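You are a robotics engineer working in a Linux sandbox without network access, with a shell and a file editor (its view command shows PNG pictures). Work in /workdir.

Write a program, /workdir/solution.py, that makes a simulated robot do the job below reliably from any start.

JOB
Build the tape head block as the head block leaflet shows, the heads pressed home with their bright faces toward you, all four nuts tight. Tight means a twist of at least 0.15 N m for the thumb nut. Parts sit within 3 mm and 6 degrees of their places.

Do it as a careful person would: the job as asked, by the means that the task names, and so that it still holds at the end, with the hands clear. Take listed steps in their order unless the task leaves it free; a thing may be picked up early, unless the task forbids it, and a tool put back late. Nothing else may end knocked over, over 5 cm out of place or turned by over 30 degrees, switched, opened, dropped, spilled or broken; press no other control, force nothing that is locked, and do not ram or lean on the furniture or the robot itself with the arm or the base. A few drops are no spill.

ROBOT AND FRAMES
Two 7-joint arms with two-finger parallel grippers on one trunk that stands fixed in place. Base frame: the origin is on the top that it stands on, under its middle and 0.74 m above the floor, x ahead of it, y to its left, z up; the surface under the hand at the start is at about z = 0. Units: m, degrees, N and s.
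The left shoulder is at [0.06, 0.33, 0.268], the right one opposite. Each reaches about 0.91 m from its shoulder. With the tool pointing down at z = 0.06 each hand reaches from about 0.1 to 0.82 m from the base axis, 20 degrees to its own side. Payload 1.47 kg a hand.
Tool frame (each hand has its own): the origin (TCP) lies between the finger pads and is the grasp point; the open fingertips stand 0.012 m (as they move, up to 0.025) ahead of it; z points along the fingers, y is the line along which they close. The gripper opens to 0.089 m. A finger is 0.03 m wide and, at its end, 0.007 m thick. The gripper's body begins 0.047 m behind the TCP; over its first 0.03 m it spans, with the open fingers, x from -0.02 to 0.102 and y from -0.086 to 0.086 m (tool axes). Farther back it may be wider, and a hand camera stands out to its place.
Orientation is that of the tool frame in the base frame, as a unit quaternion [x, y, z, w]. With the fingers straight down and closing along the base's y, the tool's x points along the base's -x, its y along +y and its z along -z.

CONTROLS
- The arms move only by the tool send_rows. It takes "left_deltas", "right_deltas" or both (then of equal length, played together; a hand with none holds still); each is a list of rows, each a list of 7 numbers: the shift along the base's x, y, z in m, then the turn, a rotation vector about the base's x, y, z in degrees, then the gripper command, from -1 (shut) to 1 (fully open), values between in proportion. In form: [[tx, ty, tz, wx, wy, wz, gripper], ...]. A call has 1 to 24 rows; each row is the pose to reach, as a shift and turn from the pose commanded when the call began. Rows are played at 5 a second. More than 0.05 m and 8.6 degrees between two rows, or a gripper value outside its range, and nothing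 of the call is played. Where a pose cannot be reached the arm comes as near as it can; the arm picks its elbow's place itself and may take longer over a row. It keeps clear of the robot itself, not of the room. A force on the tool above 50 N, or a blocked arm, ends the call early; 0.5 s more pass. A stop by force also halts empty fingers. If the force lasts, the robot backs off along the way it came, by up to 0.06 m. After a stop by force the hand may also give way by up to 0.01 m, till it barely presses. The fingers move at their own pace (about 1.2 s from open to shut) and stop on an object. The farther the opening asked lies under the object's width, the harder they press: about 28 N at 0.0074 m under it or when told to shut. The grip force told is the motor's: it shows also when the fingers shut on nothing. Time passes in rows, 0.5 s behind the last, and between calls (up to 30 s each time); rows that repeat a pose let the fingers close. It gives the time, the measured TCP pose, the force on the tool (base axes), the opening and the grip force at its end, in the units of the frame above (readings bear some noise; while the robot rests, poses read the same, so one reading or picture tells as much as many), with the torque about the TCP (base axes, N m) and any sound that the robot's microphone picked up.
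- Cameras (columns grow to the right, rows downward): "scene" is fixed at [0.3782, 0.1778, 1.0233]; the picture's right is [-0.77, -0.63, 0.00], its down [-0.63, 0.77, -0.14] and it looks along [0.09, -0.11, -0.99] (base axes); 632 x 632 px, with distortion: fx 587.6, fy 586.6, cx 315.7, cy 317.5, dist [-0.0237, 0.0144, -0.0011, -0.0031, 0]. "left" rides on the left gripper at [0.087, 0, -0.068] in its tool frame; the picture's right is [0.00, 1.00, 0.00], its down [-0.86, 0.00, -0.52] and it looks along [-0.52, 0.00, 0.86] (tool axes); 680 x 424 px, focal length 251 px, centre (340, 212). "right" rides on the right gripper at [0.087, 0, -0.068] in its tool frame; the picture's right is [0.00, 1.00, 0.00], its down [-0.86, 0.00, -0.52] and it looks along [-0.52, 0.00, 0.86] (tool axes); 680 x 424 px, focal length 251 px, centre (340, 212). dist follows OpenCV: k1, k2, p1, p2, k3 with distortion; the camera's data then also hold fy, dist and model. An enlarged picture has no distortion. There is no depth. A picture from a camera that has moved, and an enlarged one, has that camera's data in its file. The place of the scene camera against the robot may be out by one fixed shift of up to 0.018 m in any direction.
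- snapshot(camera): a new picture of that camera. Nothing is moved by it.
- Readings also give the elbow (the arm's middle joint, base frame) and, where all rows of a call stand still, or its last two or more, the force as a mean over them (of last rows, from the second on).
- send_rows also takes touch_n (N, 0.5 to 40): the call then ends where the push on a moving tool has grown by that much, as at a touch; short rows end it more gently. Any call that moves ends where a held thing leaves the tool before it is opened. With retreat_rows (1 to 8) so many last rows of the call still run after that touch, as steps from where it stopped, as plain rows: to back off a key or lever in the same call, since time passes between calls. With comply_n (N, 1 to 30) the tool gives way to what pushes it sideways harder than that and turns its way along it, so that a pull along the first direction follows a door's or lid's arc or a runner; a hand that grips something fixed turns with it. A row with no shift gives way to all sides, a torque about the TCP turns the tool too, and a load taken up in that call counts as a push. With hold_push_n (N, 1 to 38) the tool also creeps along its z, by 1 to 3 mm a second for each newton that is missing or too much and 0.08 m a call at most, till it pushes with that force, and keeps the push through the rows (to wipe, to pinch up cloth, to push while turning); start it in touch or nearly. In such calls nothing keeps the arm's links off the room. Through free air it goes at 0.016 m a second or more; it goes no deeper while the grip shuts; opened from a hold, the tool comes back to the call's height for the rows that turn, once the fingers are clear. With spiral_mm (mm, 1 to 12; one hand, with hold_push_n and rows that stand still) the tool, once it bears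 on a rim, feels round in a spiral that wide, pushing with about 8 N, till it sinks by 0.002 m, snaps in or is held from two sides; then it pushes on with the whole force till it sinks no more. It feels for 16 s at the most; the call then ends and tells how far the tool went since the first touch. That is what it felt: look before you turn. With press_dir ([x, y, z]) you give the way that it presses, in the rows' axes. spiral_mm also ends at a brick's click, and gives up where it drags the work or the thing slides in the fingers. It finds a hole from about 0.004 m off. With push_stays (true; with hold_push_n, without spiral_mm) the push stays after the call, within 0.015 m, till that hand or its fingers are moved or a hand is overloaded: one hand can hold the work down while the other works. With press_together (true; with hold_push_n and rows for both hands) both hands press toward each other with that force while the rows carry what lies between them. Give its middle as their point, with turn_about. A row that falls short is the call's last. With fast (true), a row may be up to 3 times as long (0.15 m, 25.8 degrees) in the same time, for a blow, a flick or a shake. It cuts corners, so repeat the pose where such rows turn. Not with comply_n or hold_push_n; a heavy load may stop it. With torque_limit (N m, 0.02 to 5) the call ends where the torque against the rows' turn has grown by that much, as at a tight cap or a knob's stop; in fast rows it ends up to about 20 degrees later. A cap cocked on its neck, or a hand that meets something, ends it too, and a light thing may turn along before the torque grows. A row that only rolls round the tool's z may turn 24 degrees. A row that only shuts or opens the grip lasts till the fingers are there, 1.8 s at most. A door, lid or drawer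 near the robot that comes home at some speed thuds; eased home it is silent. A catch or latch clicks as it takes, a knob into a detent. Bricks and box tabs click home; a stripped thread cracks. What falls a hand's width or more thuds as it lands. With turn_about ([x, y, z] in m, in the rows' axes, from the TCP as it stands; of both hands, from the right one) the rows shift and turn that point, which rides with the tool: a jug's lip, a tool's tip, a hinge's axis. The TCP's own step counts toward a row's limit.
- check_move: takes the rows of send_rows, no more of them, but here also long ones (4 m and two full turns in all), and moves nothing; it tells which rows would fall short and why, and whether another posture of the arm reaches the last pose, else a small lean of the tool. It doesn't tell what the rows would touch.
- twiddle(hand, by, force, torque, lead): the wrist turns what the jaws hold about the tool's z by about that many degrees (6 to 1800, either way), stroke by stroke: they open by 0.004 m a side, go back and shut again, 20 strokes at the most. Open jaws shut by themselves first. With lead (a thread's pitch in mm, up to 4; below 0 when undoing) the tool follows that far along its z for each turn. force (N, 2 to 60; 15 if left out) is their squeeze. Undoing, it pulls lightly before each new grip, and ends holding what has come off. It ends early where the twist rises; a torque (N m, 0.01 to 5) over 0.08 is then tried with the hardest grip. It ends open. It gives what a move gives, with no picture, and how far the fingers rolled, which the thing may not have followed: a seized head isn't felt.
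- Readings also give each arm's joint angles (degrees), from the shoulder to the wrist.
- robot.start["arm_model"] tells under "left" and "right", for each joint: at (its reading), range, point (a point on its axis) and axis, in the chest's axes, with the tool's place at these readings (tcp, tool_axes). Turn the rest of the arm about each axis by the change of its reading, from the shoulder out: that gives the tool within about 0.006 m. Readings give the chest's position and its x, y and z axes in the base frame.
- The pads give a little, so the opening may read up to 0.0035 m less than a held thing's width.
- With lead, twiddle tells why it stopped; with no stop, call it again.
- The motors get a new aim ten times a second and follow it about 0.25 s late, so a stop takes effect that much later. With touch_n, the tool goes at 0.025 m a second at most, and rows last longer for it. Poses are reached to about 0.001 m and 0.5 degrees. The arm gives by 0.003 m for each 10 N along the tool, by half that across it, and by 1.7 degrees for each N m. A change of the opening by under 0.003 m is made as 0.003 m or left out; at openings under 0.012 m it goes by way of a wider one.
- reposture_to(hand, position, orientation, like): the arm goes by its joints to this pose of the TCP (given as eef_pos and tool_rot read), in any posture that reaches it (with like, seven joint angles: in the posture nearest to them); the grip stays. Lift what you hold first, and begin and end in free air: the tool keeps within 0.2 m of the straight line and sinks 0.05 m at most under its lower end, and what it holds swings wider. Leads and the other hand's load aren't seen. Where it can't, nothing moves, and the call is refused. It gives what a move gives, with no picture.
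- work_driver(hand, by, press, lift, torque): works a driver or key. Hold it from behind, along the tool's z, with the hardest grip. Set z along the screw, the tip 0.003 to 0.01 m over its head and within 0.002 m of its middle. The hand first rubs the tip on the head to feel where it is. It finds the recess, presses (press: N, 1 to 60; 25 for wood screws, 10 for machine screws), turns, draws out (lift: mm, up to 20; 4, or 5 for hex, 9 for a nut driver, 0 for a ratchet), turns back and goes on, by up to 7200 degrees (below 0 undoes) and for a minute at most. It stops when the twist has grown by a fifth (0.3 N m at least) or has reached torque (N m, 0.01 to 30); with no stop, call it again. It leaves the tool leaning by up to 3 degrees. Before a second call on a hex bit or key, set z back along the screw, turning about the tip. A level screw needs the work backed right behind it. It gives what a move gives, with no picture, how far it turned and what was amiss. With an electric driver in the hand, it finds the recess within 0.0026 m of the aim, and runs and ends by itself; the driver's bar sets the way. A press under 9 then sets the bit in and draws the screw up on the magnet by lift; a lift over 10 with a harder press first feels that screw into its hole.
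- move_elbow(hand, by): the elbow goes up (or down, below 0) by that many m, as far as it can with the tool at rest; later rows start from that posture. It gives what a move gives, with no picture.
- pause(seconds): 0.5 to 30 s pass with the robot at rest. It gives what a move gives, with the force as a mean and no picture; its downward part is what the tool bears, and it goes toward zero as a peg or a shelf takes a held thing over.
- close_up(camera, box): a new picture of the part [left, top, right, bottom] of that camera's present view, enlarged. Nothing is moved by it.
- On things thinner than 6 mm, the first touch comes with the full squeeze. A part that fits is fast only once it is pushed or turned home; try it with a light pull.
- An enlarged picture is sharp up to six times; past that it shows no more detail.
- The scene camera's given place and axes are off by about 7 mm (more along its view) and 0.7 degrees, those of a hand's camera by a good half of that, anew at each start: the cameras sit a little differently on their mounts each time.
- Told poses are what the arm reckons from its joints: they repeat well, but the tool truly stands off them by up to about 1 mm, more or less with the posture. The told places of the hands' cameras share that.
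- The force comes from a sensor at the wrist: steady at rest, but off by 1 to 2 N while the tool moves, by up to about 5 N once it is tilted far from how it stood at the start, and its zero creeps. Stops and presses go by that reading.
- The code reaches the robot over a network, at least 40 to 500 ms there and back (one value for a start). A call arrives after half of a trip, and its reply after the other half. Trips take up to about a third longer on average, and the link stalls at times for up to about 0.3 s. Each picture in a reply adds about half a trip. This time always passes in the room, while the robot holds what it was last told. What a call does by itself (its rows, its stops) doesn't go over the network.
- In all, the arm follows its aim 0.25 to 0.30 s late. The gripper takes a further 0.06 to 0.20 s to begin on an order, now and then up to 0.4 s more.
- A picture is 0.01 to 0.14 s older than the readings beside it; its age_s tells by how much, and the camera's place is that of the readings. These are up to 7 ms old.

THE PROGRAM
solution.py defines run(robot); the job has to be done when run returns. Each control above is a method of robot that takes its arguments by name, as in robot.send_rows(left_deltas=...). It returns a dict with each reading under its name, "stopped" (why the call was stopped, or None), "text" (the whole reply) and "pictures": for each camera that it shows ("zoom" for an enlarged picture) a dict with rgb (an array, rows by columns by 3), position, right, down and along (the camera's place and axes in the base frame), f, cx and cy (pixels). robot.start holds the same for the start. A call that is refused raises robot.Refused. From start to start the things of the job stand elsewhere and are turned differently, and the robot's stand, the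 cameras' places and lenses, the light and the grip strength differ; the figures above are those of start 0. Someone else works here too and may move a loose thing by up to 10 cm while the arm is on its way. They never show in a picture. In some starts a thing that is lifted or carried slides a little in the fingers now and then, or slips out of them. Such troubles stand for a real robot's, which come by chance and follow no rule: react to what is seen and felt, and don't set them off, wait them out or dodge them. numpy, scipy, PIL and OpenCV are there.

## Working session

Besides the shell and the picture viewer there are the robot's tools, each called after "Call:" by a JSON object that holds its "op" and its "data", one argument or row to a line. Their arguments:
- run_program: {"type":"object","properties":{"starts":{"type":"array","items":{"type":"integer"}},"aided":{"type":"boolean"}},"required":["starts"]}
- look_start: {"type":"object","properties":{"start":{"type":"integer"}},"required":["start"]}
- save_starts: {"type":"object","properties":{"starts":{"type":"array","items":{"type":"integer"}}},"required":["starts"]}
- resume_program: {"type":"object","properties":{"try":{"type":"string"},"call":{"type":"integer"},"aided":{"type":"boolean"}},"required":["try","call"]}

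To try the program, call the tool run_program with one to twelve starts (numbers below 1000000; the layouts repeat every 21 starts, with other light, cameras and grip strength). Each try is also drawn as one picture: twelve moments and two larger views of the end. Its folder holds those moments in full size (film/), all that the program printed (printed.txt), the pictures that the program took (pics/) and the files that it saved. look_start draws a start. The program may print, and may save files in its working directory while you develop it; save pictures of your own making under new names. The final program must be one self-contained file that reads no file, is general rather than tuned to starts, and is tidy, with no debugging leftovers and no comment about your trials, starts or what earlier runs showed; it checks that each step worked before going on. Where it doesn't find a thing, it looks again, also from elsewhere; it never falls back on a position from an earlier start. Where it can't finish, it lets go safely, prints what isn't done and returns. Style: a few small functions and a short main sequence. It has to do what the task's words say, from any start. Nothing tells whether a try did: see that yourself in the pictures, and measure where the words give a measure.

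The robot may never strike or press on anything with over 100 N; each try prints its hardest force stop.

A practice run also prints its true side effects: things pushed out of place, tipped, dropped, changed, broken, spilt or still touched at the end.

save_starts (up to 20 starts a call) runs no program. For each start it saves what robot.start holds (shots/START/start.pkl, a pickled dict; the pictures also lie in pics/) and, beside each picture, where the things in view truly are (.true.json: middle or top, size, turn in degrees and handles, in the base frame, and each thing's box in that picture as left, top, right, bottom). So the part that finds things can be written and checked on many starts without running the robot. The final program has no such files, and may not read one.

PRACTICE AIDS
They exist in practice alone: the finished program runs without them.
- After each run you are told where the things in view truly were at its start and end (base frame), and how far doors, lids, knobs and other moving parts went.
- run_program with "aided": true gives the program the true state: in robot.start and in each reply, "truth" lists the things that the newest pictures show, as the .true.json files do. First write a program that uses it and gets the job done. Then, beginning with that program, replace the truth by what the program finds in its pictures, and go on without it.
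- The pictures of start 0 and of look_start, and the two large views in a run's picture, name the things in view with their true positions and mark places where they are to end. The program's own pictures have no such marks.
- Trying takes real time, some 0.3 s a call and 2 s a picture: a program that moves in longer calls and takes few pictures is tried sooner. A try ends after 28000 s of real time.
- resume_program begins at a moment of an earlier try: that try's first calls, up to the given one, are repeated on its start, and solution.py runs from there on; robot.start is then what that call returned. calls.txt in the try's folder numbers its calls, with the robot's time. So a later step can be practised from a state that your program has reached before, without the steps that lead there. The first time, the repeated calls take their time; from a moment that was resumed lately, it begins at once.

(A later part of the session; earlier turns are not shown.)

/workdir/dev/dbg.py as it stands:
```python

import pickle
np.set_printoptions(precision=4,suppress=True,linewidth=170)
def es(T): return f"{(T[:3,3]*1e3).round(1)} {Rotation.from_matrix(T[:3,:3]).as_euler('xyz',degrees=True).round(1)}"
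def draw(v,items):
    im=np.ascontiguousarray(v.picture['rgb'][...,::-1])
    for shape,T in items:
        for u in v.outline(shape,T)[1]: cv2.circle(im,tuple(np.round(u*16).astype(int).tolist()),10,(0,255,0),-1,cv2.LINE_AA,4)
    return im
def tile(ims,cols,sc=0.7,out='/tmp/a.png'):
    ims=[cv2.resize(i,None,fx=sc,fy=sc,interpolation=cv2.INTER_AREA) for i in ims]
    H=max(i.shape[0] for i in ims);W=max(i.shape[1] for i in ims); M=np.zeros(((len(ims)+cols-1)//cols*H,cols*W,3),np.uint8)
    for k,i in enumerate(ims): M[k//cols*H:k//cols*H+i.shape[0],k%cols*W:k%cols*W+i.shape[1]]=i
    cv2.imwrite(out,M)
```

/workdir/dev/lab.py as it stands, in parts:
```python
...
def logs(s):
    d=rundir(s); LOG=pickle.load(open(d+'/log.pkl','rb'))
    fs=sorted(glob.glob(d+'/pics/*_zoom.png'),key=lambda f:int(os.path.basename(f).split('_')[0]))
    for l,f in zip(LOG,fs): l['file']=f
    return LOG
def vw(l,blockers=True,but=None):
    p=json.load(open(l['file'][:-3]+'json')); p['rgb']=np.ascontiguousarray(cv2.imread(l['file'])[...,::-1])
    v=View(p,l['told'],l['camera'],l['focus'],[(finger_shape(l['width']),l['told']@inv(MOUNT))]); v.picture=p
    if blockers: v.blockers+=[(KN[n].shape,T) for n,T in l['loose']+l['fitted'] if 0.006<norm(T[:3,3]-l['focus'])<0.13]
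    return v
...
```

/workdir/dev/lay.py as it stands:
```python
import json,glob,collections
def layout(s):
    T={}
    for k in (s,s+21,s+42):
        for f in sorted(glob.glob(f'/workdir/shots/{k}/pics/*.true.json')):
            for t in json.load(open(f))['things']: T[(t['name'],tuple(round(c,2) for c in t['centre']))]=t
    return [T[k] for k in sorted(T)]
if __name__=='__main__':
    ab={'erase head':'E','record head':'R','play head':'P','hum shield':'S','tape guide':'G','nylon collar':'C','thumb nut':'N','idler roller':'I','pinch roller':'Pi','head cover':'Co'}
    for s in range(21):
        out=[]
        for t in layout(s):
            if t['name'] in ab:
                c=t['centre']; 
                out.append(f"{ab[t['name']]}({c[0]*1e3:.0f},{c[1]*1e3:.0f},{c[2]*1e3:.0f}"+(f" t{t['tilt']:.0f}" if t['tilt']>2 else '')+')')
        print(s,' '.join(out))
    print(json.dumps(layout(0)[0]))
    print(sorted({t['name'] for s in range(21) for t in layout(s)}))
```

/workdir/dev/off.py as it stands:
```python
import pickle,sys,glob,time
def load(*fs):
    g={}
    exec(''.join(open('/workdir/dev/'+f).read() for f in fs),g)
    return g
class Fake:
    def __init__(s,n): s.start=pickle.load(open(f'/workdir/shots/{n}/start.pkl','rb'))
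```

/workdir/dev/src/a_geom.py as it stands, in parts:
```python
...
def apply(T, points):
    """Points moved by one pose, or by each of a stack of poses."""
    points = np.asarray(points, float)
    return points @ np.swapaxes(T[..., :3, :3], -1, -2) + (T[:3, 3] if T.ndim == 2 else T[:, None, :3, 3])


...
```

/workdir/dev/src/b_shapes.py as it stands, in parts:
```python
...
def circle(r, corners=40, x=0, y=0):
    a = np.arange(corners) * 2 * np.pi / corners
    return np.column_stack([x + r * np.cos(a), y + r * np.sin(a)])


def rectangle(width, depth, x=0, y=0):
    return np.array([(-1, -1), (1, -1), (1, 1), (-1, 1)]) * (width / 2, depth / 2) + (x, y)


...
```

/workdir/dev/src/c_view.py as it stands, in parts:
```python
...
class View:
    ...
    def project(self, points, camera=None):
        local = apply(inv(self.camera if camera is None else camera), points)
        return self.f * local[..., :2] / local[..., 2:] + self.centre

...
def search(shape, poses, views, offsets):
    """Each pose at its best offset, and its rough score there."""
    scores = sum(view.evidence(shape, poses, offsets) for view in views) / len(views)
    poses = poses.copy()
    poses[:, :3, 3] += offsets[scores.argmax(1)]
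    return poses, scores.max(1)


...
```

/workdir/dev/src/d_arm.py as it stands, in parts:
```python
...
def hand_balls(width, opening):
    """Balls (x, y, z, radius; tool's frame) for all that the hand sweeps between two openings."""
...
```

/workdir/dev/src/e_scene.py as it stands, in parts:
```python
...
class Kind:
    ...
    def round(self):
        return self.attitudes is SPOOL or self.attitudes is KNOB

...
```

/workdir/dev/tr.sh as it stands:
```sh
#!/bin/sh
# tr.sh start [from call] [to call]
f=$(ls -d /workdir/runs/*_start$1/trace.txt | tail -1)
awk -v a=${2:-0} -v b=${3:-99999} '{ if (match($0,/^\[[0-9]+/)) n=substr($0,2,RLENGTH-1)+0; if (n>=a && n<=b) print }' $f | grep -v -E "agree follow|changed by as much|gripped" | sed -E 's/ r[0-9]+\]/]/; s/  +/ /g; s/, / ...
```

```bash
cd /workdir/dev; ./tr.sh 214 0 99999 150 | awk '/DONE hum shield/{f=1} f' | head -70
```

```text
[499 1289s] DONE hum shield
[499 1289s] PICK nylon collar left cost -2.8 w18/18 tilt 0 camz 0.00 s 0 d 3.0 put None
[501 1301s] follow nylon collar [257.0,-47.7,15.5] t0 y26 err [-1.0,0.3,-0.5] true t0 y91.0
[507 1314s] lined [-1.5,-0.1] slide 0.0 true ([-0.1,-2.1,-0.8],0)
[510 1321s] short 42.9
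[510 1321s] entered [0.5,-1.1,-0.1]
[510 1321s] pushed [0.5,-1.1,-0.1]
[519 1338s] seat nylon collar [568.6,26.0,35.2] t0 y-179 err [-1.4,0.0,-0.8] true t0 y-38.0 39 0.79
[519 1338s] DONE nylon collar
[519 1338s] PICK nylon collar left cost -2.8 w18/18 tilt 0 camz -0.00 s -0 d 3.0 put None
[521 1346s] follow nylon collar [604.1,78.7,15.3] t0 y70 err [-1.9,0.7,-0.7] true t0 y-170.0
[523 1351s] short 6.3
Trying again: the fingers met something on their way to the nylon collar.
[535 1382s] see nylon collar [604.1,78.3,15.3] t0 y154 err [-1.9,0.3,-0.7] true t0 y-170.0 45 0.84
[535 1382s] stock missing [] 10
[535 1382s] PICK nylon collar left cost -2.7 w18/18 tilt 0 camz -0.00 s -0 d 3.0 put None
[537 1396s] follow nylon collar [604.0,79.0,15.3] t0 y155 err [-2.0,1.0,-0.7] true t0 y-170.0
[539 1401s] short 7.2
Trying again: the fingers met something on their way to the nylon collar.
[551 1431s] see nylon collar [604.1,78.0,15.4] t0 y171 err [-1.9,0.0,-0.6] true t0 y-170.0 44 0.83
[551 1431s] stock missing [] 10
[551 1431s] PICK nylon collar left cost -2.0 w18/18 tilt 0 camz 0.00 s -0 d 3.0 put None
[554 1446s] follow nylon collar [605.5,78.7,15.4] t0 y170 err [-0.5,0.7,-0.6] true t0 y-170.0
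[556 1451s] short 8.1
Trying again: the fingers met something on their way to the nylon collar.
[567 1480s] see nylon collar [604.1,78.5,15.1] t0 y142 err [-1.9,0.5,-0.9] true t0 y-170.0 43 0.83
[567 1480s] stock missing [] 10
[567 1480s] PICK nylon collar left cost -1.7 w18/18 tilt 0 camz -0.00 s -0 d 3.0 put None
[569 1492s] follow nylon collar [604.0,78.8,15.1] t0 y142 err [-2.0,0.8,-0.9] true t0 y-170.0
[571 1497s] short 8.0
Trying again: the fingers met something on their way to the nylon collar.
[583 1526s] see nylon collar [604.0,78.4,15.3] t0 y72 err [-2.0,0.4,-0.7] true t0 y-170.0 44 0.84
[583 1526s] stock missing [] 10
[583 1526s] PICK nylon collar left cost -2.4 w18/18 tilt 0 camz 0.00 s -0 d 3.0 put None
[586 1543s] follow nylon collar [605.3,78.7,15.3] t0 y72 err [-0.7,0.7,-0.7] true t0 y-170.0
[588 1548s] short 8.0
Trying again: the fingers met something on their way to the nylon collar.
[599 1575s] see nylon collar [604.0,78.6,15.2] t0 y12 err [-2.0,0.6,-0.8] true t0 y-170.0 46 0.85
[599 1575s] stock missing [] 10
[599 1575s] PICK nylon collar left cost -1.3 w18/18 tilt 0 camz -0.00 s 0 d 3.0 put None
[601 1588s] follow nylon collar [604.2,79.2,15.2] t0 y12 err [-1.8,1.2,-0.8] true t0 y-170.0
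[603 1592s] short 6.1
Trying again: the fingers met something on their way to the nylon collar.
[616 1623s] see nylon collar [604.1,78.5,15.3] t0 y72 err [-1.9,0.5,-0.7] true t0 y-170.0 44 0.84
[616 1623s] stock missing [] 10
[616 1623s] PICK nylon collar left cost -1.7 w18/18 tilt 0 camz 0.00 s -0 d 3.0 put None
[619 1641s] follow nylon collar [605.2,78.3,15.3] t0 y71 err [-0.8,0.3,-0.7] true t0 y-170.0
[621 1646s] short 7.8
Trying again: the fingers met something on their way to the nylon collar.
[633 1674s] see nylon collar [604.0,78.4,15.2] t0 y132 err [-2.0,0.4,-0.8] true t0 y-170.0 46 0.86
[633 1674s] stock missing [] 10
[633 1674s] PICK nylon collar left cost -2.2 w18/18 tilt 0 camz -0.00 s -0 d 3.0 put None
[635 1687s] follow nylon collar [604.0,79.1,15.2] t0 y131 err [-2.0,1.1,-0.8] true t0 y-170.0
[641 1698s] lined [-1.0,1.5] slide 0.0 true ([-1.6,-1.4,-0.2],0)
[644 1705s] short 43.1
[644 1705s] entered [-0.0,-0.3,0.1]
[644 1705s] pushed [-0.0,-0.3,0.1]
[656 1735s] seat nylon collar [358.8,26.9,35.2] t0 y-179 err [-1.2,0.9,-0.8] true t0 y133.0 39 0.78
[656 1735s] DONE nylon collar
[656 1735s] PICK tape guide left cost -3.6 w18/18 tilt 0 camz -0.00 s 0 d 6.0 put None
[659 1746s] follow tape guide [247.3,-89.3,25.1] t0 y154 err [-0.7,0.7,-0.9] true t0 y-154.0
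[666 1758s] lined [0.3,-0.5] slide 0.0 true ([1.6,0.6,-1.1],1)
[669 1766s] short 53.7
[669 1766s] entered [0.2,0.4,-0.3]
[669 1766s] pushed [0.2,0.4,-0.3]
[681 1791s] seat tape guide [548.1,-31.7,45.0] t0 y178 err [-0.9,1.3,-1.0] true t0 y-159.0 76 0.86
[681 1791s] DONE tape guide
[681 1791s] PICK tape guide left cost -3.5 w18/18 tilt 0 camz -0.00 s 0 d 6.0 put None
[684 1803s] follow tape guide [643.1,-8.7,24.5] t0 y47 err [-1.9,1.3,-1.5] true t0 y180.0
[690 1815s] lined [0.3,0.1] slide 0.0 true ([2.0,1.3,-0.4],0)
```

```bash
cd /workdir/dev; grep -E "^\[(52[1-4]|53[7-9]|55[4-6]|63[5-8]) " ../runs/022_start214/trace.txt | cut -c1-250; ./py - <<'E'
from lab import *
L=logs(214)
ims=[]
for l in L:
    if l['n'] in (521,537,554,635) or 530<l['n']<=535:
        v=vw(l,False); ims.append(draw(v,[])); print(l['n'],l['by'],es(l['told']@inv(MOUNT)),l['width'])
tile(ims,3,0.6)
E
```

```text
[521 1346s r2851]   follow nylon collar [604.1, 78.7, 15.3] t0 y70 err [-1.9, 0.7, -0.7] true t0 y-170.0
[523 1351s r2866]    > send_rows {'touch_n': 5} stopped in row 14 (left hand): the force on the tool changed by as much as was asked F [-2.0, -0.0, 1.0]
[523 1351s r2866]   short 6.3
[537 1396s r2973]   follow nylon collar [604.0, 79.0, 15.3] t0 y155 err [-2.0, 1.0, -0.7] true t0 y-170.0
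[539 1401s r2985]    > send_rows {'touch_n': 5} stopped in row 14 (left hand): the force on the tool changed by as much as was asked F [-2.0, -0.0, 1.0]
[539 1401s r2985]   short 7.2
[554 1446s r3071]   follow nylon collar [605.5, 78.7, 15.4] t0 y170 err [-0.5, 0.7, -0.6] true t0 y-170.0
[556 1451s r3080]    > send_rows {'touch_n': 5} stopped in row 14 (left hand): the force on the tool changed by as much as was asked F [-1.0, -0.0, 1.0]
[556 1451s r3080]   short 8.1
[635 1687s r3517]   follow nylon collar [604.0, 79.1, 15.2] t0 y131 err [-2.0, 1.1, -0.8] true t0 y-170.0
[638 1694s r3532]   gripped 17.9 [1.0, -0.0, 22.4] [12.0, 39.0, 16.0, 96.0, -14.0, 47.0, -75.0]
521 follow [604.   78.8  81.8] [ 180.    -0.2 -108.9] 0.0268
532 inspect [570.   77.7 109.6] [179.9  15.1 179.7] 0.0888
535 inspect [604.   42.8 108.5] [-179.6   14.7  -89.9] 0.0888
537 follow [604.1  78.8  82.3] [ 180.     0.2 -116. ] 0.0272
554 follow [603.4  77.5  83. ] [-179.9   -0.1   65.7] 0.0272
635 follow [605.   78.3  81.9] [ 179.9    0.1 -107.5] 0.0268
```

View /tmp/a.png

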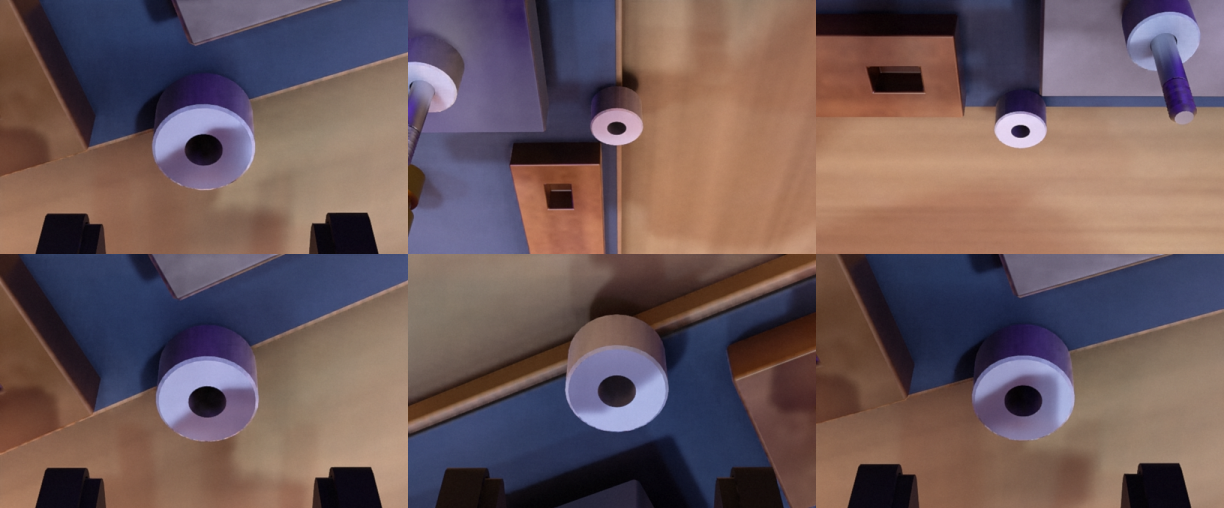

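```bash
cd /workdir/dev; ./py - <<'E'
from lab import *
L=logs(214)
ims=[]
for l in L:
    if l['n'] in (521,532,535,554):
        v=vw(l,False); im=draw(v,[])
        pts=apply(l['plate'],np.insert(rectangle(146,34,-235,-60),2,-8,1)*MM); P=np.vstack([np.linspace(a,b,60) for a,b in zip(pts,np.roll(pts,-1,0))])
        pts=apply(l['plate'],np.insert(rectangle(270,120,0,0),2,0,1)*MM); P=np.vstack([P]+[np.linspace(a,b,100) for a,b in zip(pts,np.roll(pts,-1,0))])
        P=P[(P-v.eye)@v.camera[:3,2]>0.03]
        for u in v.project(P): cv2.circle(im,tuple(np.round(u).astype(int).tolist()),1,(0,255,0),-1)
        if l['n'] in (521,554): T=l['told']@inv(MOUNT); T[2,3]=0.022+0.0244; HB=apply(T,hand_balls(.018,.027)[:,:3]); HB=HB[HB[:,2]<0.024]
        for u in v.project(HB): cv2.circle(im,tuple(np.round(u).astype(int).tolist()),3,(0,0,255),-1)
        ims.append(im)
tile(ims,2,0.8)
E
```

```text
(no output)
```

View /tmp/a.png

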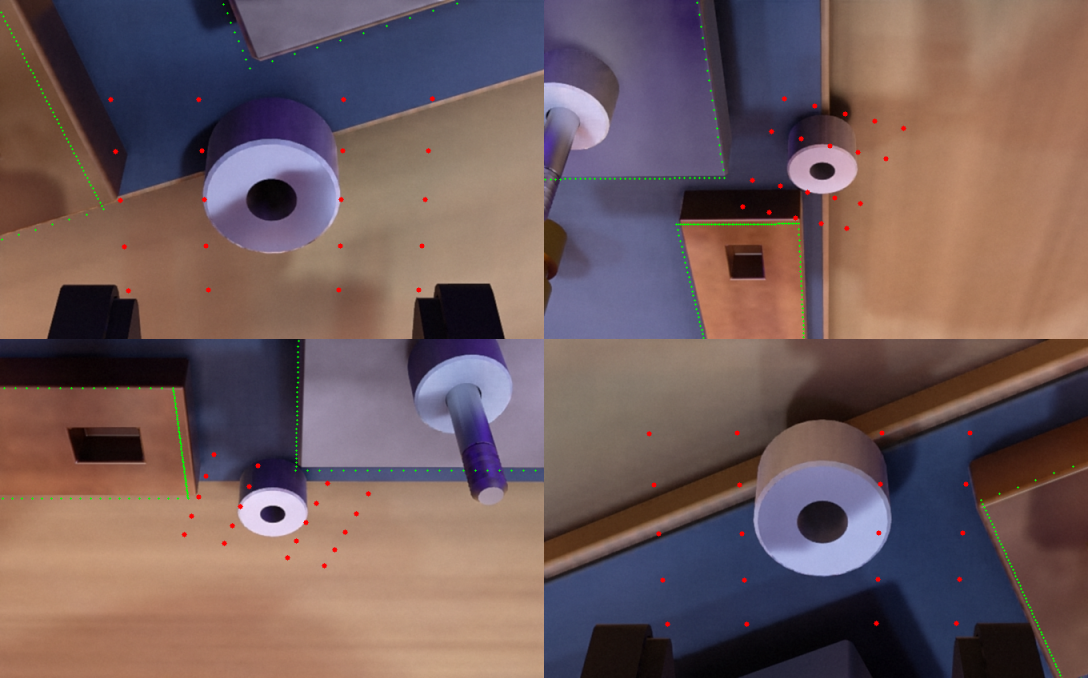

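```bash
cd /workdir/dev; ./tr.sh 233 262 99999 150 | cut -c1-150 | head -90
```

```text
[271 774s] see erase head [539.1,181.2,11.1] t90 y-133 err [-0.0,-2.5,0.1] true t90 y-146.0 54 0.70
[271 774s] stock missing [] 15
[271 774s] PICK erase head left cost 5.1 w21/21 tilt 30 camz -0.50 s 4 d 2.5 put 60
[273 788s] follow erase head [539.4,182.2,11.1] t90 y40 err [0.4,-1.4,0.1] true t90 y-146.0
[280 808s] short 4.9
[290 828s] see erase head [545.6,171.8,15.1] t40 y66 err [0.2,-1.2,0.0] true t41 y66.0 54 0.80
[290 828s] PICK erase head left cost 1.5 w22/22 tilt 10 camz -0.18 s 0 d 5.0 put 30
[292 836s] follow erase head [545.2,171.3,15.1] t40 y66 err [-0.2,-1.6,0.0] true t41 y66.0
[298 852s] short 3.9
[309 878s] see erase head [565.4,162.9,19.6] t0 y-32 err [0.4,-1.1,0.6] true t0 y-30.0 71 0.81
[309 878s] PICK erase head left cost -3.6 w22/22 tilt 0 camz -0.00 s -0 d 5.0 put None
[311 886s] follow erase head [565.2,161.7,19.6] t0 y-30 err [0.2,-2.3,0.6] true t0 y-30.0
[318 900s] lined [-0.4,-0.1] slide 3.0 true ([-0.7,0.2,0.7],0)
[320 904s] short 4.2
[321 906s] short 16.0
[321 906s] entered [0.5,0.4,4.1]
[321 906s] pushed [0.5,0.4,4.1]
[330 925s] seat erase head [489.9,-32.1,41.1] t0 y-180 err [3.9,-1.1,-3.9] true t90 y-80.0 -7 0.36
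[330 925s] see erase head [488.8,-32.4,41.9] t90 y85 err [-1.2,-1.1,0.9] true t90 y-80.0 -5 0.37
Trying again: the erase head is not home.
[339 960s] see erase head [482.1,-31.8,41.4] t90 y94 err [0.1,-0.9,0.4] true t90 y-80.0 65 0.78
[339 960s] stock missing [] 15
[339 960s] PICK erase head left cost 5.4 w21/21 tilt 60 camz 0.86 s -8 d 5.0 put -30
[343 976s] follow erase head [482.0,-32.2,41.4] t90 y96 err [-0.0,-1.3,0.4] true t90 y-80.0
[345 981s] short 12.3
Trying again: the fingers met something on their way to the erase head.
[358 1023s] see erase head [482.4,-32.9,40.7] t90 y-85 err [0.4,-1.7,-0.3] true t90 y-95.0 44 0.64
[358 1023s] stock missing [] 15
[358 1023s] PICK erase head left cost 5.6 w21/21 tilt 60 camz 0.87 s -8 d 5.0 put -30
[360 1038s] follow erase head [482.1,-32.5,40.7] t90 y89 err [0.1,-1.6,-0.3] true t90 y-95.0
[362 1042s] short 14.3
Trying again: the fingers met something on their way to the erase head.
[373 1079s] see erase head [481.9,-31.5,41.1] t90 y-93 err [-0.1,-0.6,0.1] true t90 y-95.0 58 0.74
[373 1079s] stock missing [] 15
[373 1079s] PICK erase head left cost 6.5 w21/21 tilt 60 camz 0.87 s -8 d 5.0 put -30
[376 1098s] follow erase head [482.0,-32.3,41.1] t90 y89 err [-0.0,-1.3,0.1] true t90 y-95.0
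[378 1103s] short 12.5
Trying again: the fingers met something on their way to the erase head.
[390 1144s] see erase head [482.3,-32.8,40.7] t90 y-143 err [0.3,-1.7,-0.3] true t90 y-95.0 43 0.64
[390 1144s] stock missing [] 15
[390 1144s] PICK erase head left cost 5.6 w21/21 tilt 30 camz -0.50 s 0 d 2.5 put 60
[393 1163s] follow erase head [482.9,-31.4,40.7] t90 y102 err [0.9,-0.4,-0.3] true t90 y-95.0
[401 1182s] short 4.3
[411 1202s] see erase head [564.8,168.3,15.3] t41 y-125 err [-1.0,-2.2,0.3] true t41 y-124.0 60 0.83
[411 1202s] PICK erase head left cost 2.3 w22/22 tilt 26 camz 0.44 s -4 d 8.0 put -15
[413 1211s] follow erase head [564.3,168.5,15.3] t41 y-123 err [-1.5,-2.0,0.3] true t41 y-124.0
[419 1225s] short 13.0
[429 1248s] see erase head [544.8,173.3,15.7] t0 y-11 err [5.8,2.3,0.7] true t90 y-105.0 -16 0.31
Trying again: the erase head is not where it was set down.
[443 1280s] see erase head [535.3,170.3,10.4] t90 y-105 err [0.1,-1.8,-0.6] true t90 y-105.0 50 0.67
[443 1280s] stock missing [] 15
[443 1280s] PICK erase head left cost 7.0 w22/22 tilt 60 camz 0.87 s -8 d 2.5 put -30
[445 1295s] follow erase head [534.2,170.5,10.4] t90 y-105 err [-0.9,-1.5,-0.6] true t90 y-105.0
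[451 1311s] short 5.2
[461 1333s] see erase head [495.0,163.3,19.4] t0 y-95 err [-0.0,-1.7,0.4] true t0 y-90.0 59 0.76
[461 1333s] PICK erase head left cost -2.0 w22/22 tilt 0 camz -0.00 s -0 d 5.0 put None
[463 1342s] follow erase head [494.8,162.4,19.4] t0 y-90 err [-0.2,-2.6,0.4] true t0 y-90.0
[469 1354s] lined [-0.4,0.1] slide 0.0 true ([-0.6,-0.1,-0.0],0)
[471 1358s] short 7.8
[472 1365s] > {'hold_push_n': 20,'spiral_mm': 3} went: [-0.0001,0.0001,-0.0062] | heard: snap |  sank
[472 1365s] entered [0.6,-0.2,0.7]
[472 1365s] pushed [0.6,-0.2,0.7]
[481 1384s] seat erase head [508.6,-32.5,41.8] t0 y-179 err [-0.4,-1.5,0.8] true t0 y-180.0 68 0.81
[481 1384s] DONE erase head
[481 1384s] PICK record head left cost 4.3 w22/22 tilt 31 camz -0.50 s 4 d 0.0 put 60
[484 1393s] follow record head [655.3,4.1,20.6] t90 y-166 err [0.2,-2.8,0.7] true t90 y-166.0
[491 1413s] short 4.5
[503 1440s] see record head [565.6,164.9,19.3] t0 y-31 err [-0.4,-1.1,0.3] true t0 y-29.0 72 0.81
[503 1440s] PICK record head left cost -3.7 w22/22 tilt 0 camz 0.00 s -0 d 5.0 put None
[505 1448s] follow record head [566.5,163.8,19.3] t0 y-29 err [0.5,-2.2,0.3] true t0 y-29.0
[512 1463s] lined [0.6,-0.7] slide 3.0 true ([-1.1,0.2,3.0],3)
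[514 1468s] short 7.4
[515 1474s] > {'hold_push_n': 20,'spiral_mm': 3} went: [0.0002,-0.0002,-0.0065] | heard: snap |  sank
[515 1474s] entered [0.7,0.2,-0.1]
[515 1474s] pushed [0.7,0.2,-0.1]
[525 1499s] seat record head [465.3,-32.1,41.4] t0 y177 err [0.3,-1.1,0.4] true t1 y180.0 57 0.76
[525 1499s] DONE record head
[525 1499s] PICK play head left cost 11.4 w30/30 tilt 38 camz 0.61 s -8 d 2.5 put 45
[527 1506s] follow play head [823.7,-22.6,19.7] t90 y154 err [-0.1,-2.2,-0.3] true t90 y154.0
[535 1525s] short 3.4
[546 1547s] see play head [565.2,223.5,10.5] t90 y-105 err [0.1,-2.5,0.5] true t90 y-105.0 61 0.73
[546 1547s] PICK play head left cost 4.5 w22/22 tilt 31 camz -0.49 s 4 d 0.0 put 60
[549 1560s] follow play head [565.7,224.0,10.5] t90 y-106 err [0.6,-2.0,0.5] true t90 y-105.0
[554 1572s] > {}  the held thing left the tool F [0.0,0.0,0.0]
Trying again:  the held thing left the tool; the commanded pose is now the measured one.
[566 1600s] see play head [626.2,153.4,10.5] t90 y161 err [-0.2,-1.4,0.5] true t90 y162.0 55 0.70
[566 1600s] stock missing [] 13
[566 1600s] PICK play head left cost 4.5 w22/22 tilt 31 camz -0.50 s 4 d 0.0 put 60
[568 1612s] follow play head [626.9,152.8,10.5] t90 y162 err [0.7,-2.0,0.5] true t90 y162.0
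[573 1622s] > {}  the held thing left the tool F [-0.0,1.0,0.0]
```

```bash
cd /workdir/dev; for f in ../runs/02[01]*/trace.txt; do awk '/PICK thumb nut/{f=1} f' $f | grep -E "lined|short|entered|twiddle|seat|Trying|spiral" | sed -E 's/ r[0-9]+\]/]/; s/  +/ /g' | cut -c1-210 | head -24; done | head -60
```

```text
Trying again: stopped in row 9 (left hand): the held thing left the tool; the commanded pose is now the measured one.
[502 1255s] lined [-1.0, 0.2] slide 0.0 true ([1.0, 1.1, -0.3], 0)
[504 1258s] short 10.0
[505 1264s] > send_rows {'hold_push_n': 10, 'spiral_mm': 3} the left tool went since the first touch: [-0.0005, 0.0002, -0.0012] | stopped in row 5 (left hand): it sank and bears again, or is held from two side
[505 1264s] entered [-0.3, 0.8, 6.2]
[506 1330s] > twiddle {'by': 1080, 'force': 15, 'torque': 0.3, 'lead': 1.0} fingers rolled: 1080.0 | strokes: 7 F [-1.0, -0.0, -0.0]
[507 1395s] > twiddle {'by': 1080, 'force': 15, 'torque': 0.3, 'lead': 1.0} fingers rolled: 1010.0 | strokes: 7 F [-1.0, 0.0, -0.0]
[508 1429s] > twiddle {'by': 1080, 'force': 15, 'torque': 0.3, 'lead': 1.0} fingers rolled: 135.0 | strokes: 4 | stopped: the twist at the wrist rose to the torque asked for F [-1.0, 0.0, -0.0]
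[518 1450s] seat thumb nut [547.8, -33.1, 76.5] t0 y179 err [-1.2, -1.1, -0.5] true t0 y-94.0 50 0.82
[528 1482s] lined [-0.3, -1.0] slide 0.0 true ([-1.0, -1.0, -0.3], 1)
[530 1485s] short 7.0
[531 1487s] short 14.9
[531 1487s] entered [-0.2, 0.0, 6.9]
[532 1549s] > twiddle {'by': 1080, 'force': 15, 'torque': 0.3, 'lead': 1.0} fingers rolled: 980.0 | strokes: 6 F [-1.0, 0.0, -0.0]
[533 1612s] > twiddle {'by': 1080, 'force': 15, 'torque': 0.3, 'lead': 1.0} fingers rolled: 900.0 | strokes: 6 F [-1.0, 0.0, -0.0]
[534 1659s] > twiddle {'by': 1080, 'force': 15, 'torque': 0.3, 'lead': 1.0} fingers rolled: 352.0 | strokes: 5 | stopped: the twist at the wrist rose to the torque asked for F [-1.0, 0.0, -0.0]
[505 1308s] lined [-0.4, -1.0] slide 0.0 true ([1.5, -1.2, -0.4], 0)
[507 1312s] short 6.7
[508 1314s] short 15.0
[508 1314s] entered [-0.2, 0.1, 6.7]
[509 1376s] > twiddle {'by': 1080, 'force': 15, 'torque': 0.3, 'lead': 1.0} fingers rolled: 980.0 | strokes: 6 F [0.0, -1.0, 0.0]
[510 1437s] > twiddle {'by': 1080, 'force': 15, 'torque': 0.3, 'lead': 1.0} fingers rolled: 900.0 | strokes: 6 F [0.0, -1.0, 0.0]
[511 1486s] > twiddle {'by': 1080, 'force': 15, 'torque': 0.3, 'lead': 1.0} fingers rolled: 423.0 | strokes: 5 | stopped: the twist at the wrist rose to the torque asked for F [0.0, -0.0, 0.0]
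[522 1514s] seat thumb nut [548.6, -30.8, 76.7] t0 y-179 err [-0.4, 1.2, -0.3] true t0 y103.0 53 0.84
[531 1546s] lined [1.1, -0.7] slide 0.0 true ([2.1, -0.1, -1.8], 0)
[533 1550s] short 6.3
[534 1551s] short 12.7
[534 1551s] entered [-1.1, -0.4, 3.9]
[535 1615s] > twiddle {'by': 1080, 'force': 15, 'torque': 0.3, 'lead': 1.0} fingers rolled: 1050.0 | strokes: 7 F [0.0, -0.0, 0.0]
[536 1678s] > twiddle {'by': 1080, 'force': 15, 'torque': 0.3, 'lead': 1.0} fingers rolled: 900.0 | strokes: 6 F [0.0, -1.0, 0.0]
[537 1747s] > twiddle {'by': 1080, 'force': 15, 'torque': 0.3, 'lead': 1.0} fingers rolled: 439.0 | strokes: 8 | stopped: the twist at the wrist rose to the torque asked for F [1.0, -0.0, -0.0]
[536 1332s] lined [-1.2, 0.6] slide 0.0 true ([-0.6, -0.1, -0.7], 1)
[538 1336s] short 8.0
[539 1337s] short 15.0
[539 1337s] entered [-0.2, 0.1, 8.0]
[540 1399s] > twiddle {'by': 1080, 'force': 15, 'torque': 0.3, 'lead': 1.0} fingers rolled: 960.0 | strokes: 6 F [0.0, 0.0, 0.0]
[541 1461s] > twiddle {'by': 1080, 'force': 15, 'torque': 0.3, 'lead': 1.0} fingers rolled: 900.0 | strokes: 6 F [0.0, 0.0, 0.0]
[542 1519s] > twiddle {'by': 1080, 'force': 15, 'torque': 0.3, 'lead': 1.0} fingers rolled: 389.0 | strokes: 6 | stopped: the twist at the wrist rose to the torque asked for F [0.0, 0.0, 0.0]
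[553 1545s] seat thumb nut [598.1, -32.8, 76.4] t0 y179 err [-0.9, -0.8, -0.6] true t0 y-131.0 55 0.86
[574 1592s] lined [-0.1, 0.0] slide 0.0 true ([-0.0, 1.5, -0.9], 1)
[576 1596s] short 4.9
[577 1597s] short 15.0
[577 1597s] entered [-1.7, -0.5, 4.6]
[578 1661s] > twiddle {'by': 1080, 'force': 15, 'torque': 0.3, 'lead': 1.0} fingers rolled: 1080.0 | strokes: 7 F [0.0, 0.0, 0.0]
[579 1725s] > twiddle {'by': 1080, 'force': 15, 'torque': 0.3, 'lead': 1.0} fingers rolled: 1010.0 | strokes: 7 F [0.0, 0.0, 0.0]
[478 1174s] lined [0.5, 0.3] slide 0.0 true ([-0.2, 0.5, -0.5], 0)
[480 1177s] short 7.3
[481 1178s] short 14.2
[481 1178s] entered [0.0, -0.4, 6.5]
[482 1242s] > twiddle {'by': 1080, 'force': 15, 'torque': 0.3, 'lead': 1.0} fingers rolled: 1030.0 | strokes: 7 F [0.0, 0.0, 0.0]
[483 1303s] > twiddle {'by': 1080, 'force': 15, 'torque': 0.3, 'lead': 1.0} fingers rolled: 900.0 | strokes: 6 F [0.0, 1.0, 0.0]
[484 1368s] > twiddle {'by': 1080, 'force': 15, 'torque': 0.3, 'lead': 1.0} fingers rolled: 720.0 | strokes: 7 F [0.0, 1.0, 0.0]
[485 1444s] > twiddle {'by': 1080, 'force': 15, 'torque': 0.3, 'lead': 1.0} fingers rolled: 608.0 | strokes: 8 F [0.0, 0.0, 0.0]
[486 1504s] > twiddle {'by': 1080, 'force': 15, 'torque': 0.3, 'lead': 1.0} fingers rolled: 651.0 | strokes: 7 F [0.0, 1.0, 0.0]
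[498 1534s] seat thumb nut [549.2, -33.2, 76.6] t0 y-177 err [0.2, -0.2, -0.4] true t0 y39.0 55 0.86
Trying again: the thumb nut is not home.
[507 1562s] short 15.3
[508 1632s] > twiddle {'by': 1080, 'force': 15, 'torque': 0.3, 'lead': 1.0} fingers rolled: 824.0 | strokes: 7 F [0.0, 0.0, 0.0]
[421 1135s] lined [-0.1, 0.5] slide 0.0 true ([0.7, 0.6, -0.4], 1)
[423 1139s] short 7.7
```

```bash
cd /workdir/dev; cat ../runs/02[12]*/trace.txt ../runs/019*/trace.txt | grep -E "lined" | grep -v "slide 0.0" | sed -E 's/ r[0-9]+\]/]/; s/  +/ /g' | cut -c1-120 | head -50; cat ../runs/02[12]*/trace.txt | grep -c lined;  cat ../runs/02[12]*/trace.txt | grep -E "lined.*slide 0.0" | sed -E 's/.*true \(\[(.*)\], (.*)\)/\1,\2/' | awk -F, '{ if ($3>1.5||$3<-1.5||$4>2) print }' | tr '\n' ';'
```

```text
[820 2055s] lined [-0.2, -0.1] slide 4.0 true ([-1.4, -1.3, -0.6], 0)
[403 1088s] lined [0.2, -0.3] slide 3.0 true ([0.3, 1.4, 0.3], 0)
[335 919s] lined [0.0, -0.2] slide 5.0 true ([1.0, 1.5, 0.5], 0)
[417 1207s] lined [0.9, 0.4] slide 10.0 true ([-0.6, 0.1, -0.8], 0)
[361 895s] lined [-0.3, -0.0] slide 8.0 true ([0.4, -1.6, 0.7], 0)
[669 1732s] lined [0.4, -0.6] slide 3.0 true ([-1.0, 0.2, -0.1], 1)
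[236 556s] lined [0.5, 1.1] slide 3.0 true ([-1.4, -1.3, -1.6], 0)
[329 738s] lined [0.1, 0.9] slide 3.0 true ([0.5, -0.9, -2.1], 0)
[507 1097s] lined [0.1, 1.2] slide 3.0 true ([0.4, -1.2, -2.6], 1)
[629 1330s] lined [0.1, 0.7] slide 6.0 true ([-0.8, -0.8, -1.6], 0)
[671 1412s] lined [-0.1, 1.2] slide 3.0 true ([-1.9, -1.2, -1.0], 0)
[691 1450s] lined [0.0, 1.7] slide 6.0 true ([1.3, -0.6, -2.3], 1)
[752 1565s] lined [0.5, 1.0] slide 3.0 true ([0.9, -1.2, -3.1], 0)
[318 900s] lined [-0.4, -0.1] slide 3.0 true ([-0.7, 0.2, 0.7], 0)
[512 1463s] lined [0.6, -0.7] slide 3.0 true ([-1.1, 0.2, 3.0], 3)
[219 460s] lined [0.1, 1.0] slide 3.0 true ([-4.2, -1.6, 1.2], 0)
227
0.7, -0.8, -0.6,180;0.2, 1.0, -2.3,0;2.1, -0.1, -1.8,0;1.5, -1.3, -2.2,1;-0.3, 0.0, 0.6,180;0.4, -0.5, -2.1,1;0.3, 0.6, -0.5,180;-0.2, 0.5, -1.7,1;0.5, 0.6, -1.6,0;0.2, -0.7, -2.0,0;-1.8, -0.8, -1.7,0;-0.9, -0.7, -1.8,0;-1.5, -0.7, -1.8,0;-1.0, -0.8, -1.6,0;-1.7, -1.4, -2.1,1;-3.0, -1.5, 1.7,2;-1.1, -1.3, -1.6,0;
```

```bash
cd /workdir/dev; ./py - <<'E'
import re,glob,numpy as np
n=0
for f in sorted(glob.glob('../runs/02[0-2]*/trace.txt')):
    for l in open(f):
        m=re.search(r'\[(\d+) .*(see|seat) (.*?) \[(.*?)\] t(\d+) y(-?\d+) err \[(.*?)\] true t(\d+) y(\S+) (-?\d+) (\S+)',l)
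        if not m: continue
        c,w,k,p,t,y,e,tt,ty,sc,sh=m.groups()
        if not(int(sc)>20 and float(sh)>0.55): continue
        n+=1; e=np.array(eval(e)); t,tt=int(t),int(tt)
        dt=abs(t-tt)
        if k not in('thumb nut','hum shield') and 'head' not in k.split()[-1:]: dt=min(dt,abs(180-t-tt))
        if np.linalg.norm(e)>4.5 or dt>8: print(f[8:-10],c,w,k,p,'t',t,'y',y,e,'true',tt,ty,sc,sh)
print(n)
E
```

```text
021_start219 78 see head cover 446.3, -124.9, 26.1 t 0 y 89 [-18.7   0.1  -0.9] true 0 180.0 184 0.67
022_start214 113 see hum shield 417.9, 108.7, 12.7 t 180 y 170 [-1.1  0.7 -0.3] true 90 -7.0 82 0.65
022_start231 86 see head cover 466.5, -129.2, 22.3 t 1 y 90 [ 1.5 -4.2 -4.7] true 0 180.0 375 0.85
022_start240 174 see record head 829.2, -25.9, 21.6 t 115 y -155 [-0.3 -6.3  1.3] true 94 -66.0 38 0.69
022_start244 73 see head cover 466.3, -125.1, 32.5 t 1 y 91 [ 1.3 -0.1  5.5] true 0 180.0 355 0.82
022_start244 127 see play head 610.8, 96.8, 11.0 t 0 y -28 [ 0.8 -2.2 -8. ] true 180 150.0 44 0.67
022_start246 527 see erase head 545.5, 241.9, 10.1 t 90 y 41 [-5.2  4.9  0.1] true 90 -138.0 43 0.65
022_start247 96 see head cover 466.1, -129.1, 22.6 t 0 y 89 [ 1.1 -4.1 -4.4] true 0 180.0 386 0.86
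022_start247 461 seat head cover 469.8, -34.7, 74.0 t 0 y -92 [ 3.8 -2.7 -1. ] true 0 180.0 369 0.92
621
```

```bash
cd /workdir/dev; for s in 229 240 221 246 214; do echo "== $s"; ./tr.sh $s 0 99999 135 | grep -B3 -E "Trying" | grep -v "^--" | grep -v -E "no free way|met something|PICK nylon|follow nylon|short [678]\.|stock missing \[\]" | tail -n 26; done
```

```text
== 229
[260 752s] follow erase head [565.7,162.6,9.6] t90 y-165 err [0.7,-0.3,-0.3] true t90 y-165.0
[268 772s] short 4.5
[278 793s] see erase head [575.8,184.3,5.0] t90 y-108 err [-3.9,-2.4,-6.0] true t90 y-20.0 -3 0.38
Trying again: the erase head is not where it was set down.
[539 1417s] DONE hum shield
Trying again: the jaws did not close on the nylon collar.
== 240
[225 699s] follow erase head [797.9,-90.6,19.0] t90 y151 err [2.9,-0.1,-2.0] true t90 y151.0
[233 720s] short 2.6
[244 743s] see erase head [569.1,222.2,13.7] t90 y75 err [2.9,0.2,3.7] true t90 y-106.0 29 0.55
Trying again: the erase head is not where it was set down.
[336 946s] PICK record head left cost 16.0 w30/30 tilt 40 camz -0.48 s 12 d 0.0 put -30
[338 952s] agree refind [829.6,-25.6,21.6] 0.6
[338 952s] follow record head [829.6,-25.6,21.6] t115 y-155 err [1.1,-5.9,2.3] true t93 y-67.0
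Trying again: the jaws did not close on the record head.
[525 1462s] DONE hum shield
[527 1470s] agree refind [213.2,-7.4,15.5] 0.17
Trying again: the nylon collar is no longer where it was.
== 221
[427 1122s] short 3.9
[452 1158s] see play head [357.0,166.5,9.4] t90 y-120 err [0.5,1.5,-0.6] true t90 y-120.0 69 0.78
[452 1158s] PICK play head right cost 6.6 w22/22 tilt 31 camz -0.50 s 4 d 0.0 put 60
[465 1186s] PICK play head right cost 6.8 w22/22 tilt 31 camz -0.50 s 4 d 0.0 put 60
[472 1203s] PICK play head right cost 6.9 w22/22 tilt 31 camz -0.50 s 4 d 0.0 put 60
[479 1218s] PICK play head right cost 8.8 w22/22 tilt 31 camz -0.50 s 0 d -3.0 put 60
[696 1704s] PICK idler roller right cost -0.4 w38/38 tilt 0 camz -0.00 s 0 d 6.0 put None
[708 1728s] follow idler roller [702.8,-33.8,18.8] t0 y21 err [-0.2,1.2,0.8] true t0 y117.0
[712 1738s] > {}  the held thing left the tool F [-1.0,-1.0,1.0]
Trying again: the idler roller did not come up.
[719 1751s] short 3.2
[745 1788s] see idler roller [483.4,185.0,21.7] t90 y120 err [-216.6,223.0,3.7] true t0 y109.0 -51 0.11
Trying again: the idler roller is not where it was set down.
== 246
[366 988s] see erase head [546.0,182.9,10.6] t90 y49 err [4.0,3.3,-0.4] true t90 y54.0 11 0.46
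Trying again: the erase head is not where it was set down.
[379 1028s] follow erase head [541.6,178.8,10.2] t90 y54 err [-0.1,-0.5,-0.8] true t90 y54.0
[386 1048s] short 4.8
[396 1067s] see erase head [545.9,170.6,10.4] t90 y74 err [6.2,-3.1,-0.6] true t90 y86.0 3 0.42
Trying again: the erase head is not where it was set down.
[409 1106s] follow erase head [539.3,172.9,11.0] t90 y-103 err [-0.5,-0.9,0.0] true t90 y86.0
[417 1123s] short 5.3
[427 1142s] see erase head [545.5,172.5,5.2] t90 y59 err [-2.0,-0.5,-5.8] true t90 y60.0 16 0.49
Trying again: the erase head is not where it was set down.
[440 1182s] follow erase head [540.3,176.2,10.2] t90 y59 err [-0.2,-0.8,-0.8] true t90 y60.0
[447 1201s] short 4.9
[459 1222s] see erase head [546.3,183.3,11.2] t90 y-144 err [2.7,2.1,0.2] true t90 y-156.0 12 0.47
Trying again: the erase head is not where it was set down.
[510 1342s] PICK erase head left cost 0.4 w22/22 tilt 0 camz -0.00 s -0 d 5.0 put None
[512 1351s] follow erase head [567.4,222.1,18.9] t0 y-105 err [-0.6,-0.9,-0.1] true t0 y-105.0
[516 1358s] > {}  the held thing left the tool F [1.0,1.0,0.0]
Trying again: the erase head did not come up.
[625 1604s] PICK record head left cost 4.6 w22/22 tilt 31 camz -0.50 s 4 d 0.0 put 60
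[628 1618s] follow record head [565.6,161.7,9.8] t90 y-105 err [0.5,-0.3,-0.2] true t90 y-105.0
[635 1633s] > {} heard: thud |  the held thing left the tool F [1.0,1.0,0.0]
Trying again:  the held thing left the tool; the commanded pose is now the measured one.
[670 1724s] DONE record head
[670 1724s] PICK play head right cost 6.7 w22/22 tilt 30 camz -0.50 s 4 d 2.5 put 60
[679 1743s] follow play head [803.2,7.6,19.8] t90 y-36 err [-0.4,-0.2,-0.2] true t90 y-36.0
Trying again: the right hand did not get where it was sent.
== 214
[449 1164s] follow hum shield [562.8,225.2,13.5] t90 y131 err [-2.2,1.2,-0.5] true t90 y169.0
[457 1183s] short 4.0
[467 1204s] see hum shield [565.2,186.1,12.5] t0 y57 err [-2.8,-1.9,-1.5] true t0 y56.0 25 0.47
Trying again: the hum shield is not where it was set down.
```

```bash
cd /workdir/dev; ./tr.sh 240 0 99999 135 | grep -v "^Trying" | awk 'NR<=3 || (NR>20 && NR<50)'; ./tr.sh 229 535 560 150
```

```text
[25 54s] agree calibrate [467.4,-6.1,28.5] 0.97
[60 113s] agree calibrate [465.0,-5.9,29.8] 0.97
[71 139s] kit [467.4 -6.1 28.5] [ 0. 0. 179.9] [ 464.5 -238.3 0.5] [ -0. -0. -179.1] [2.4,-0.2,-1.3]
[223 687s] PICK erase head left cost 11.5 w30/30 tilt 44 camz 0.69 s -8 d 5.0 put 45
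[225 699s] follow erase head [797.9,-90.6,19.0] t90 y151 err [2.9,-0.1,-2.0] true t90 y151.0
[233 720s] short 2.6
[244 743s] see erase head [569.1,222.2,13.7] t90 y75 err [2.9,0.2,3.7] true t90 y-106.0 29 0.55
[256 772s] see erase head [569.1,222.2,9.2] t90 y-105 err [2.9,0.1,-0.8] true t90 y-106.0 69 0.79
[256 772s] stock missing [] 15
[256 772s] PICK erase head right cost 7.1 w22/22 tilt 30 camz -0.50 s 4 d 2.5 put 60
[266 804s] follow erase head [568.7,221.1,9.2] t90 y-105 err [2.6,-0.9,-0.8] true t90 y-106.0
[278 827s] short 4.7
[303 869s] see erase head [359.4,224.2,18.4] t0 y-119 err [2.4,-0.8,-0.6] true t0 y-121.0 67 0.79
[303 869s] PICK erase head left cost -2.0 w22/22 tilt 0 camz 0.00 s -0 d 5.0 put None
[316 899s] follow erase head [359.1,225.6,18.4] t0 y-121 err [2.1,0.6,-0.6] true t0 y-121.0
[322 911s] lined [-0.4,0.4] slide 0.0 true ([-1.1,2.2,0.5],1)
[324 915s] short 9.7
[325 923s] > {'hold_push_n': 20,'spiral_mm': 3} went: [-0.0013,-0.0002,-0.0071] | heard: snap |  sank
[325 923s] entered [-0.9,-0.8,2.1]
[325 923s] pushed [-0.9,-0.8,2.1]
[336 946s] seat erase head [511.1,-30.9,40.8] t0 y-176 err [2.1,0.1,-0.2] true t0 y-180.0 52 0.72
[336 946s] DONE erase head
[336 946s] PICK record head left cost 16.0 w30/30 tilt 40 camz -0.48 s 12 d 0.0 put -30
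[338 952s] agree refind [829.6,-25.6,21.6] 0.6
[338 952s] follow record head [829.6,-25.6,21.6] t115 y-155 err [1.1,-5.9,2.3] true t93 y-67.0
[357 1003s] see record head [831.3,-29.8,20.4] t93 y-65 err [3.8,-1.0,-1.4] true t96 y-65.0 60 0.85
[357 1003s] stock missing [] 14
[357 1003s] PICK record head left cost 17.4 w22/22 tilt 40 camz 0.50 s -12 d 0.0 put 30
[360 1020s] follow record head [830.3,-29.7,20.4] t93 y-65 err [2.9,-0.9,-1.4] true t96 y-65.0
[362 1026s] short 1.9
[368 1039s] short 4.0
[378 1060s] see record head [569.9,226.0,9.7] t90 y-87 err [1.9,-0.8,-0.3] true t90 y-90.0 38 0.64
[539 1417s] seat hum shield [423.1,-30.5,42.8] t0 y-179 err [1.1,0.5,-1.2] true t0 y-180.0 85 0.88
[539 1417s] DONE hum shield
[539 1417s] PICK nylon collar left cost -2.9 w18/18 tilt 0 camz 0.00 s 0 d 3.0 put None
[542 1426s] follow nylon collar [217.3,-48.2,15.3] t0 y61 err [1.3,0.8,-0.7] true t0 y-109.0
Trying again: the jaws did not close on the nylon collar.
[557 1461s] see nylon collar [171.2,6.6,15.5] t0 y143 err [1.2,0.6,-0.5] true t0 y-121.0 48 0.87
[557 1461s] stock missing [] 11
[557 1461s] PICK nylon collar left cost -2.4 w18/18 tilt 0 camz 0.00 s -0 d 3.0 put None
[559 1476s] follow nylon collar [171.3,6.9,15.5] t0 y143 err [1.3,0.9,-0.5] true t0 y-121.0
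```

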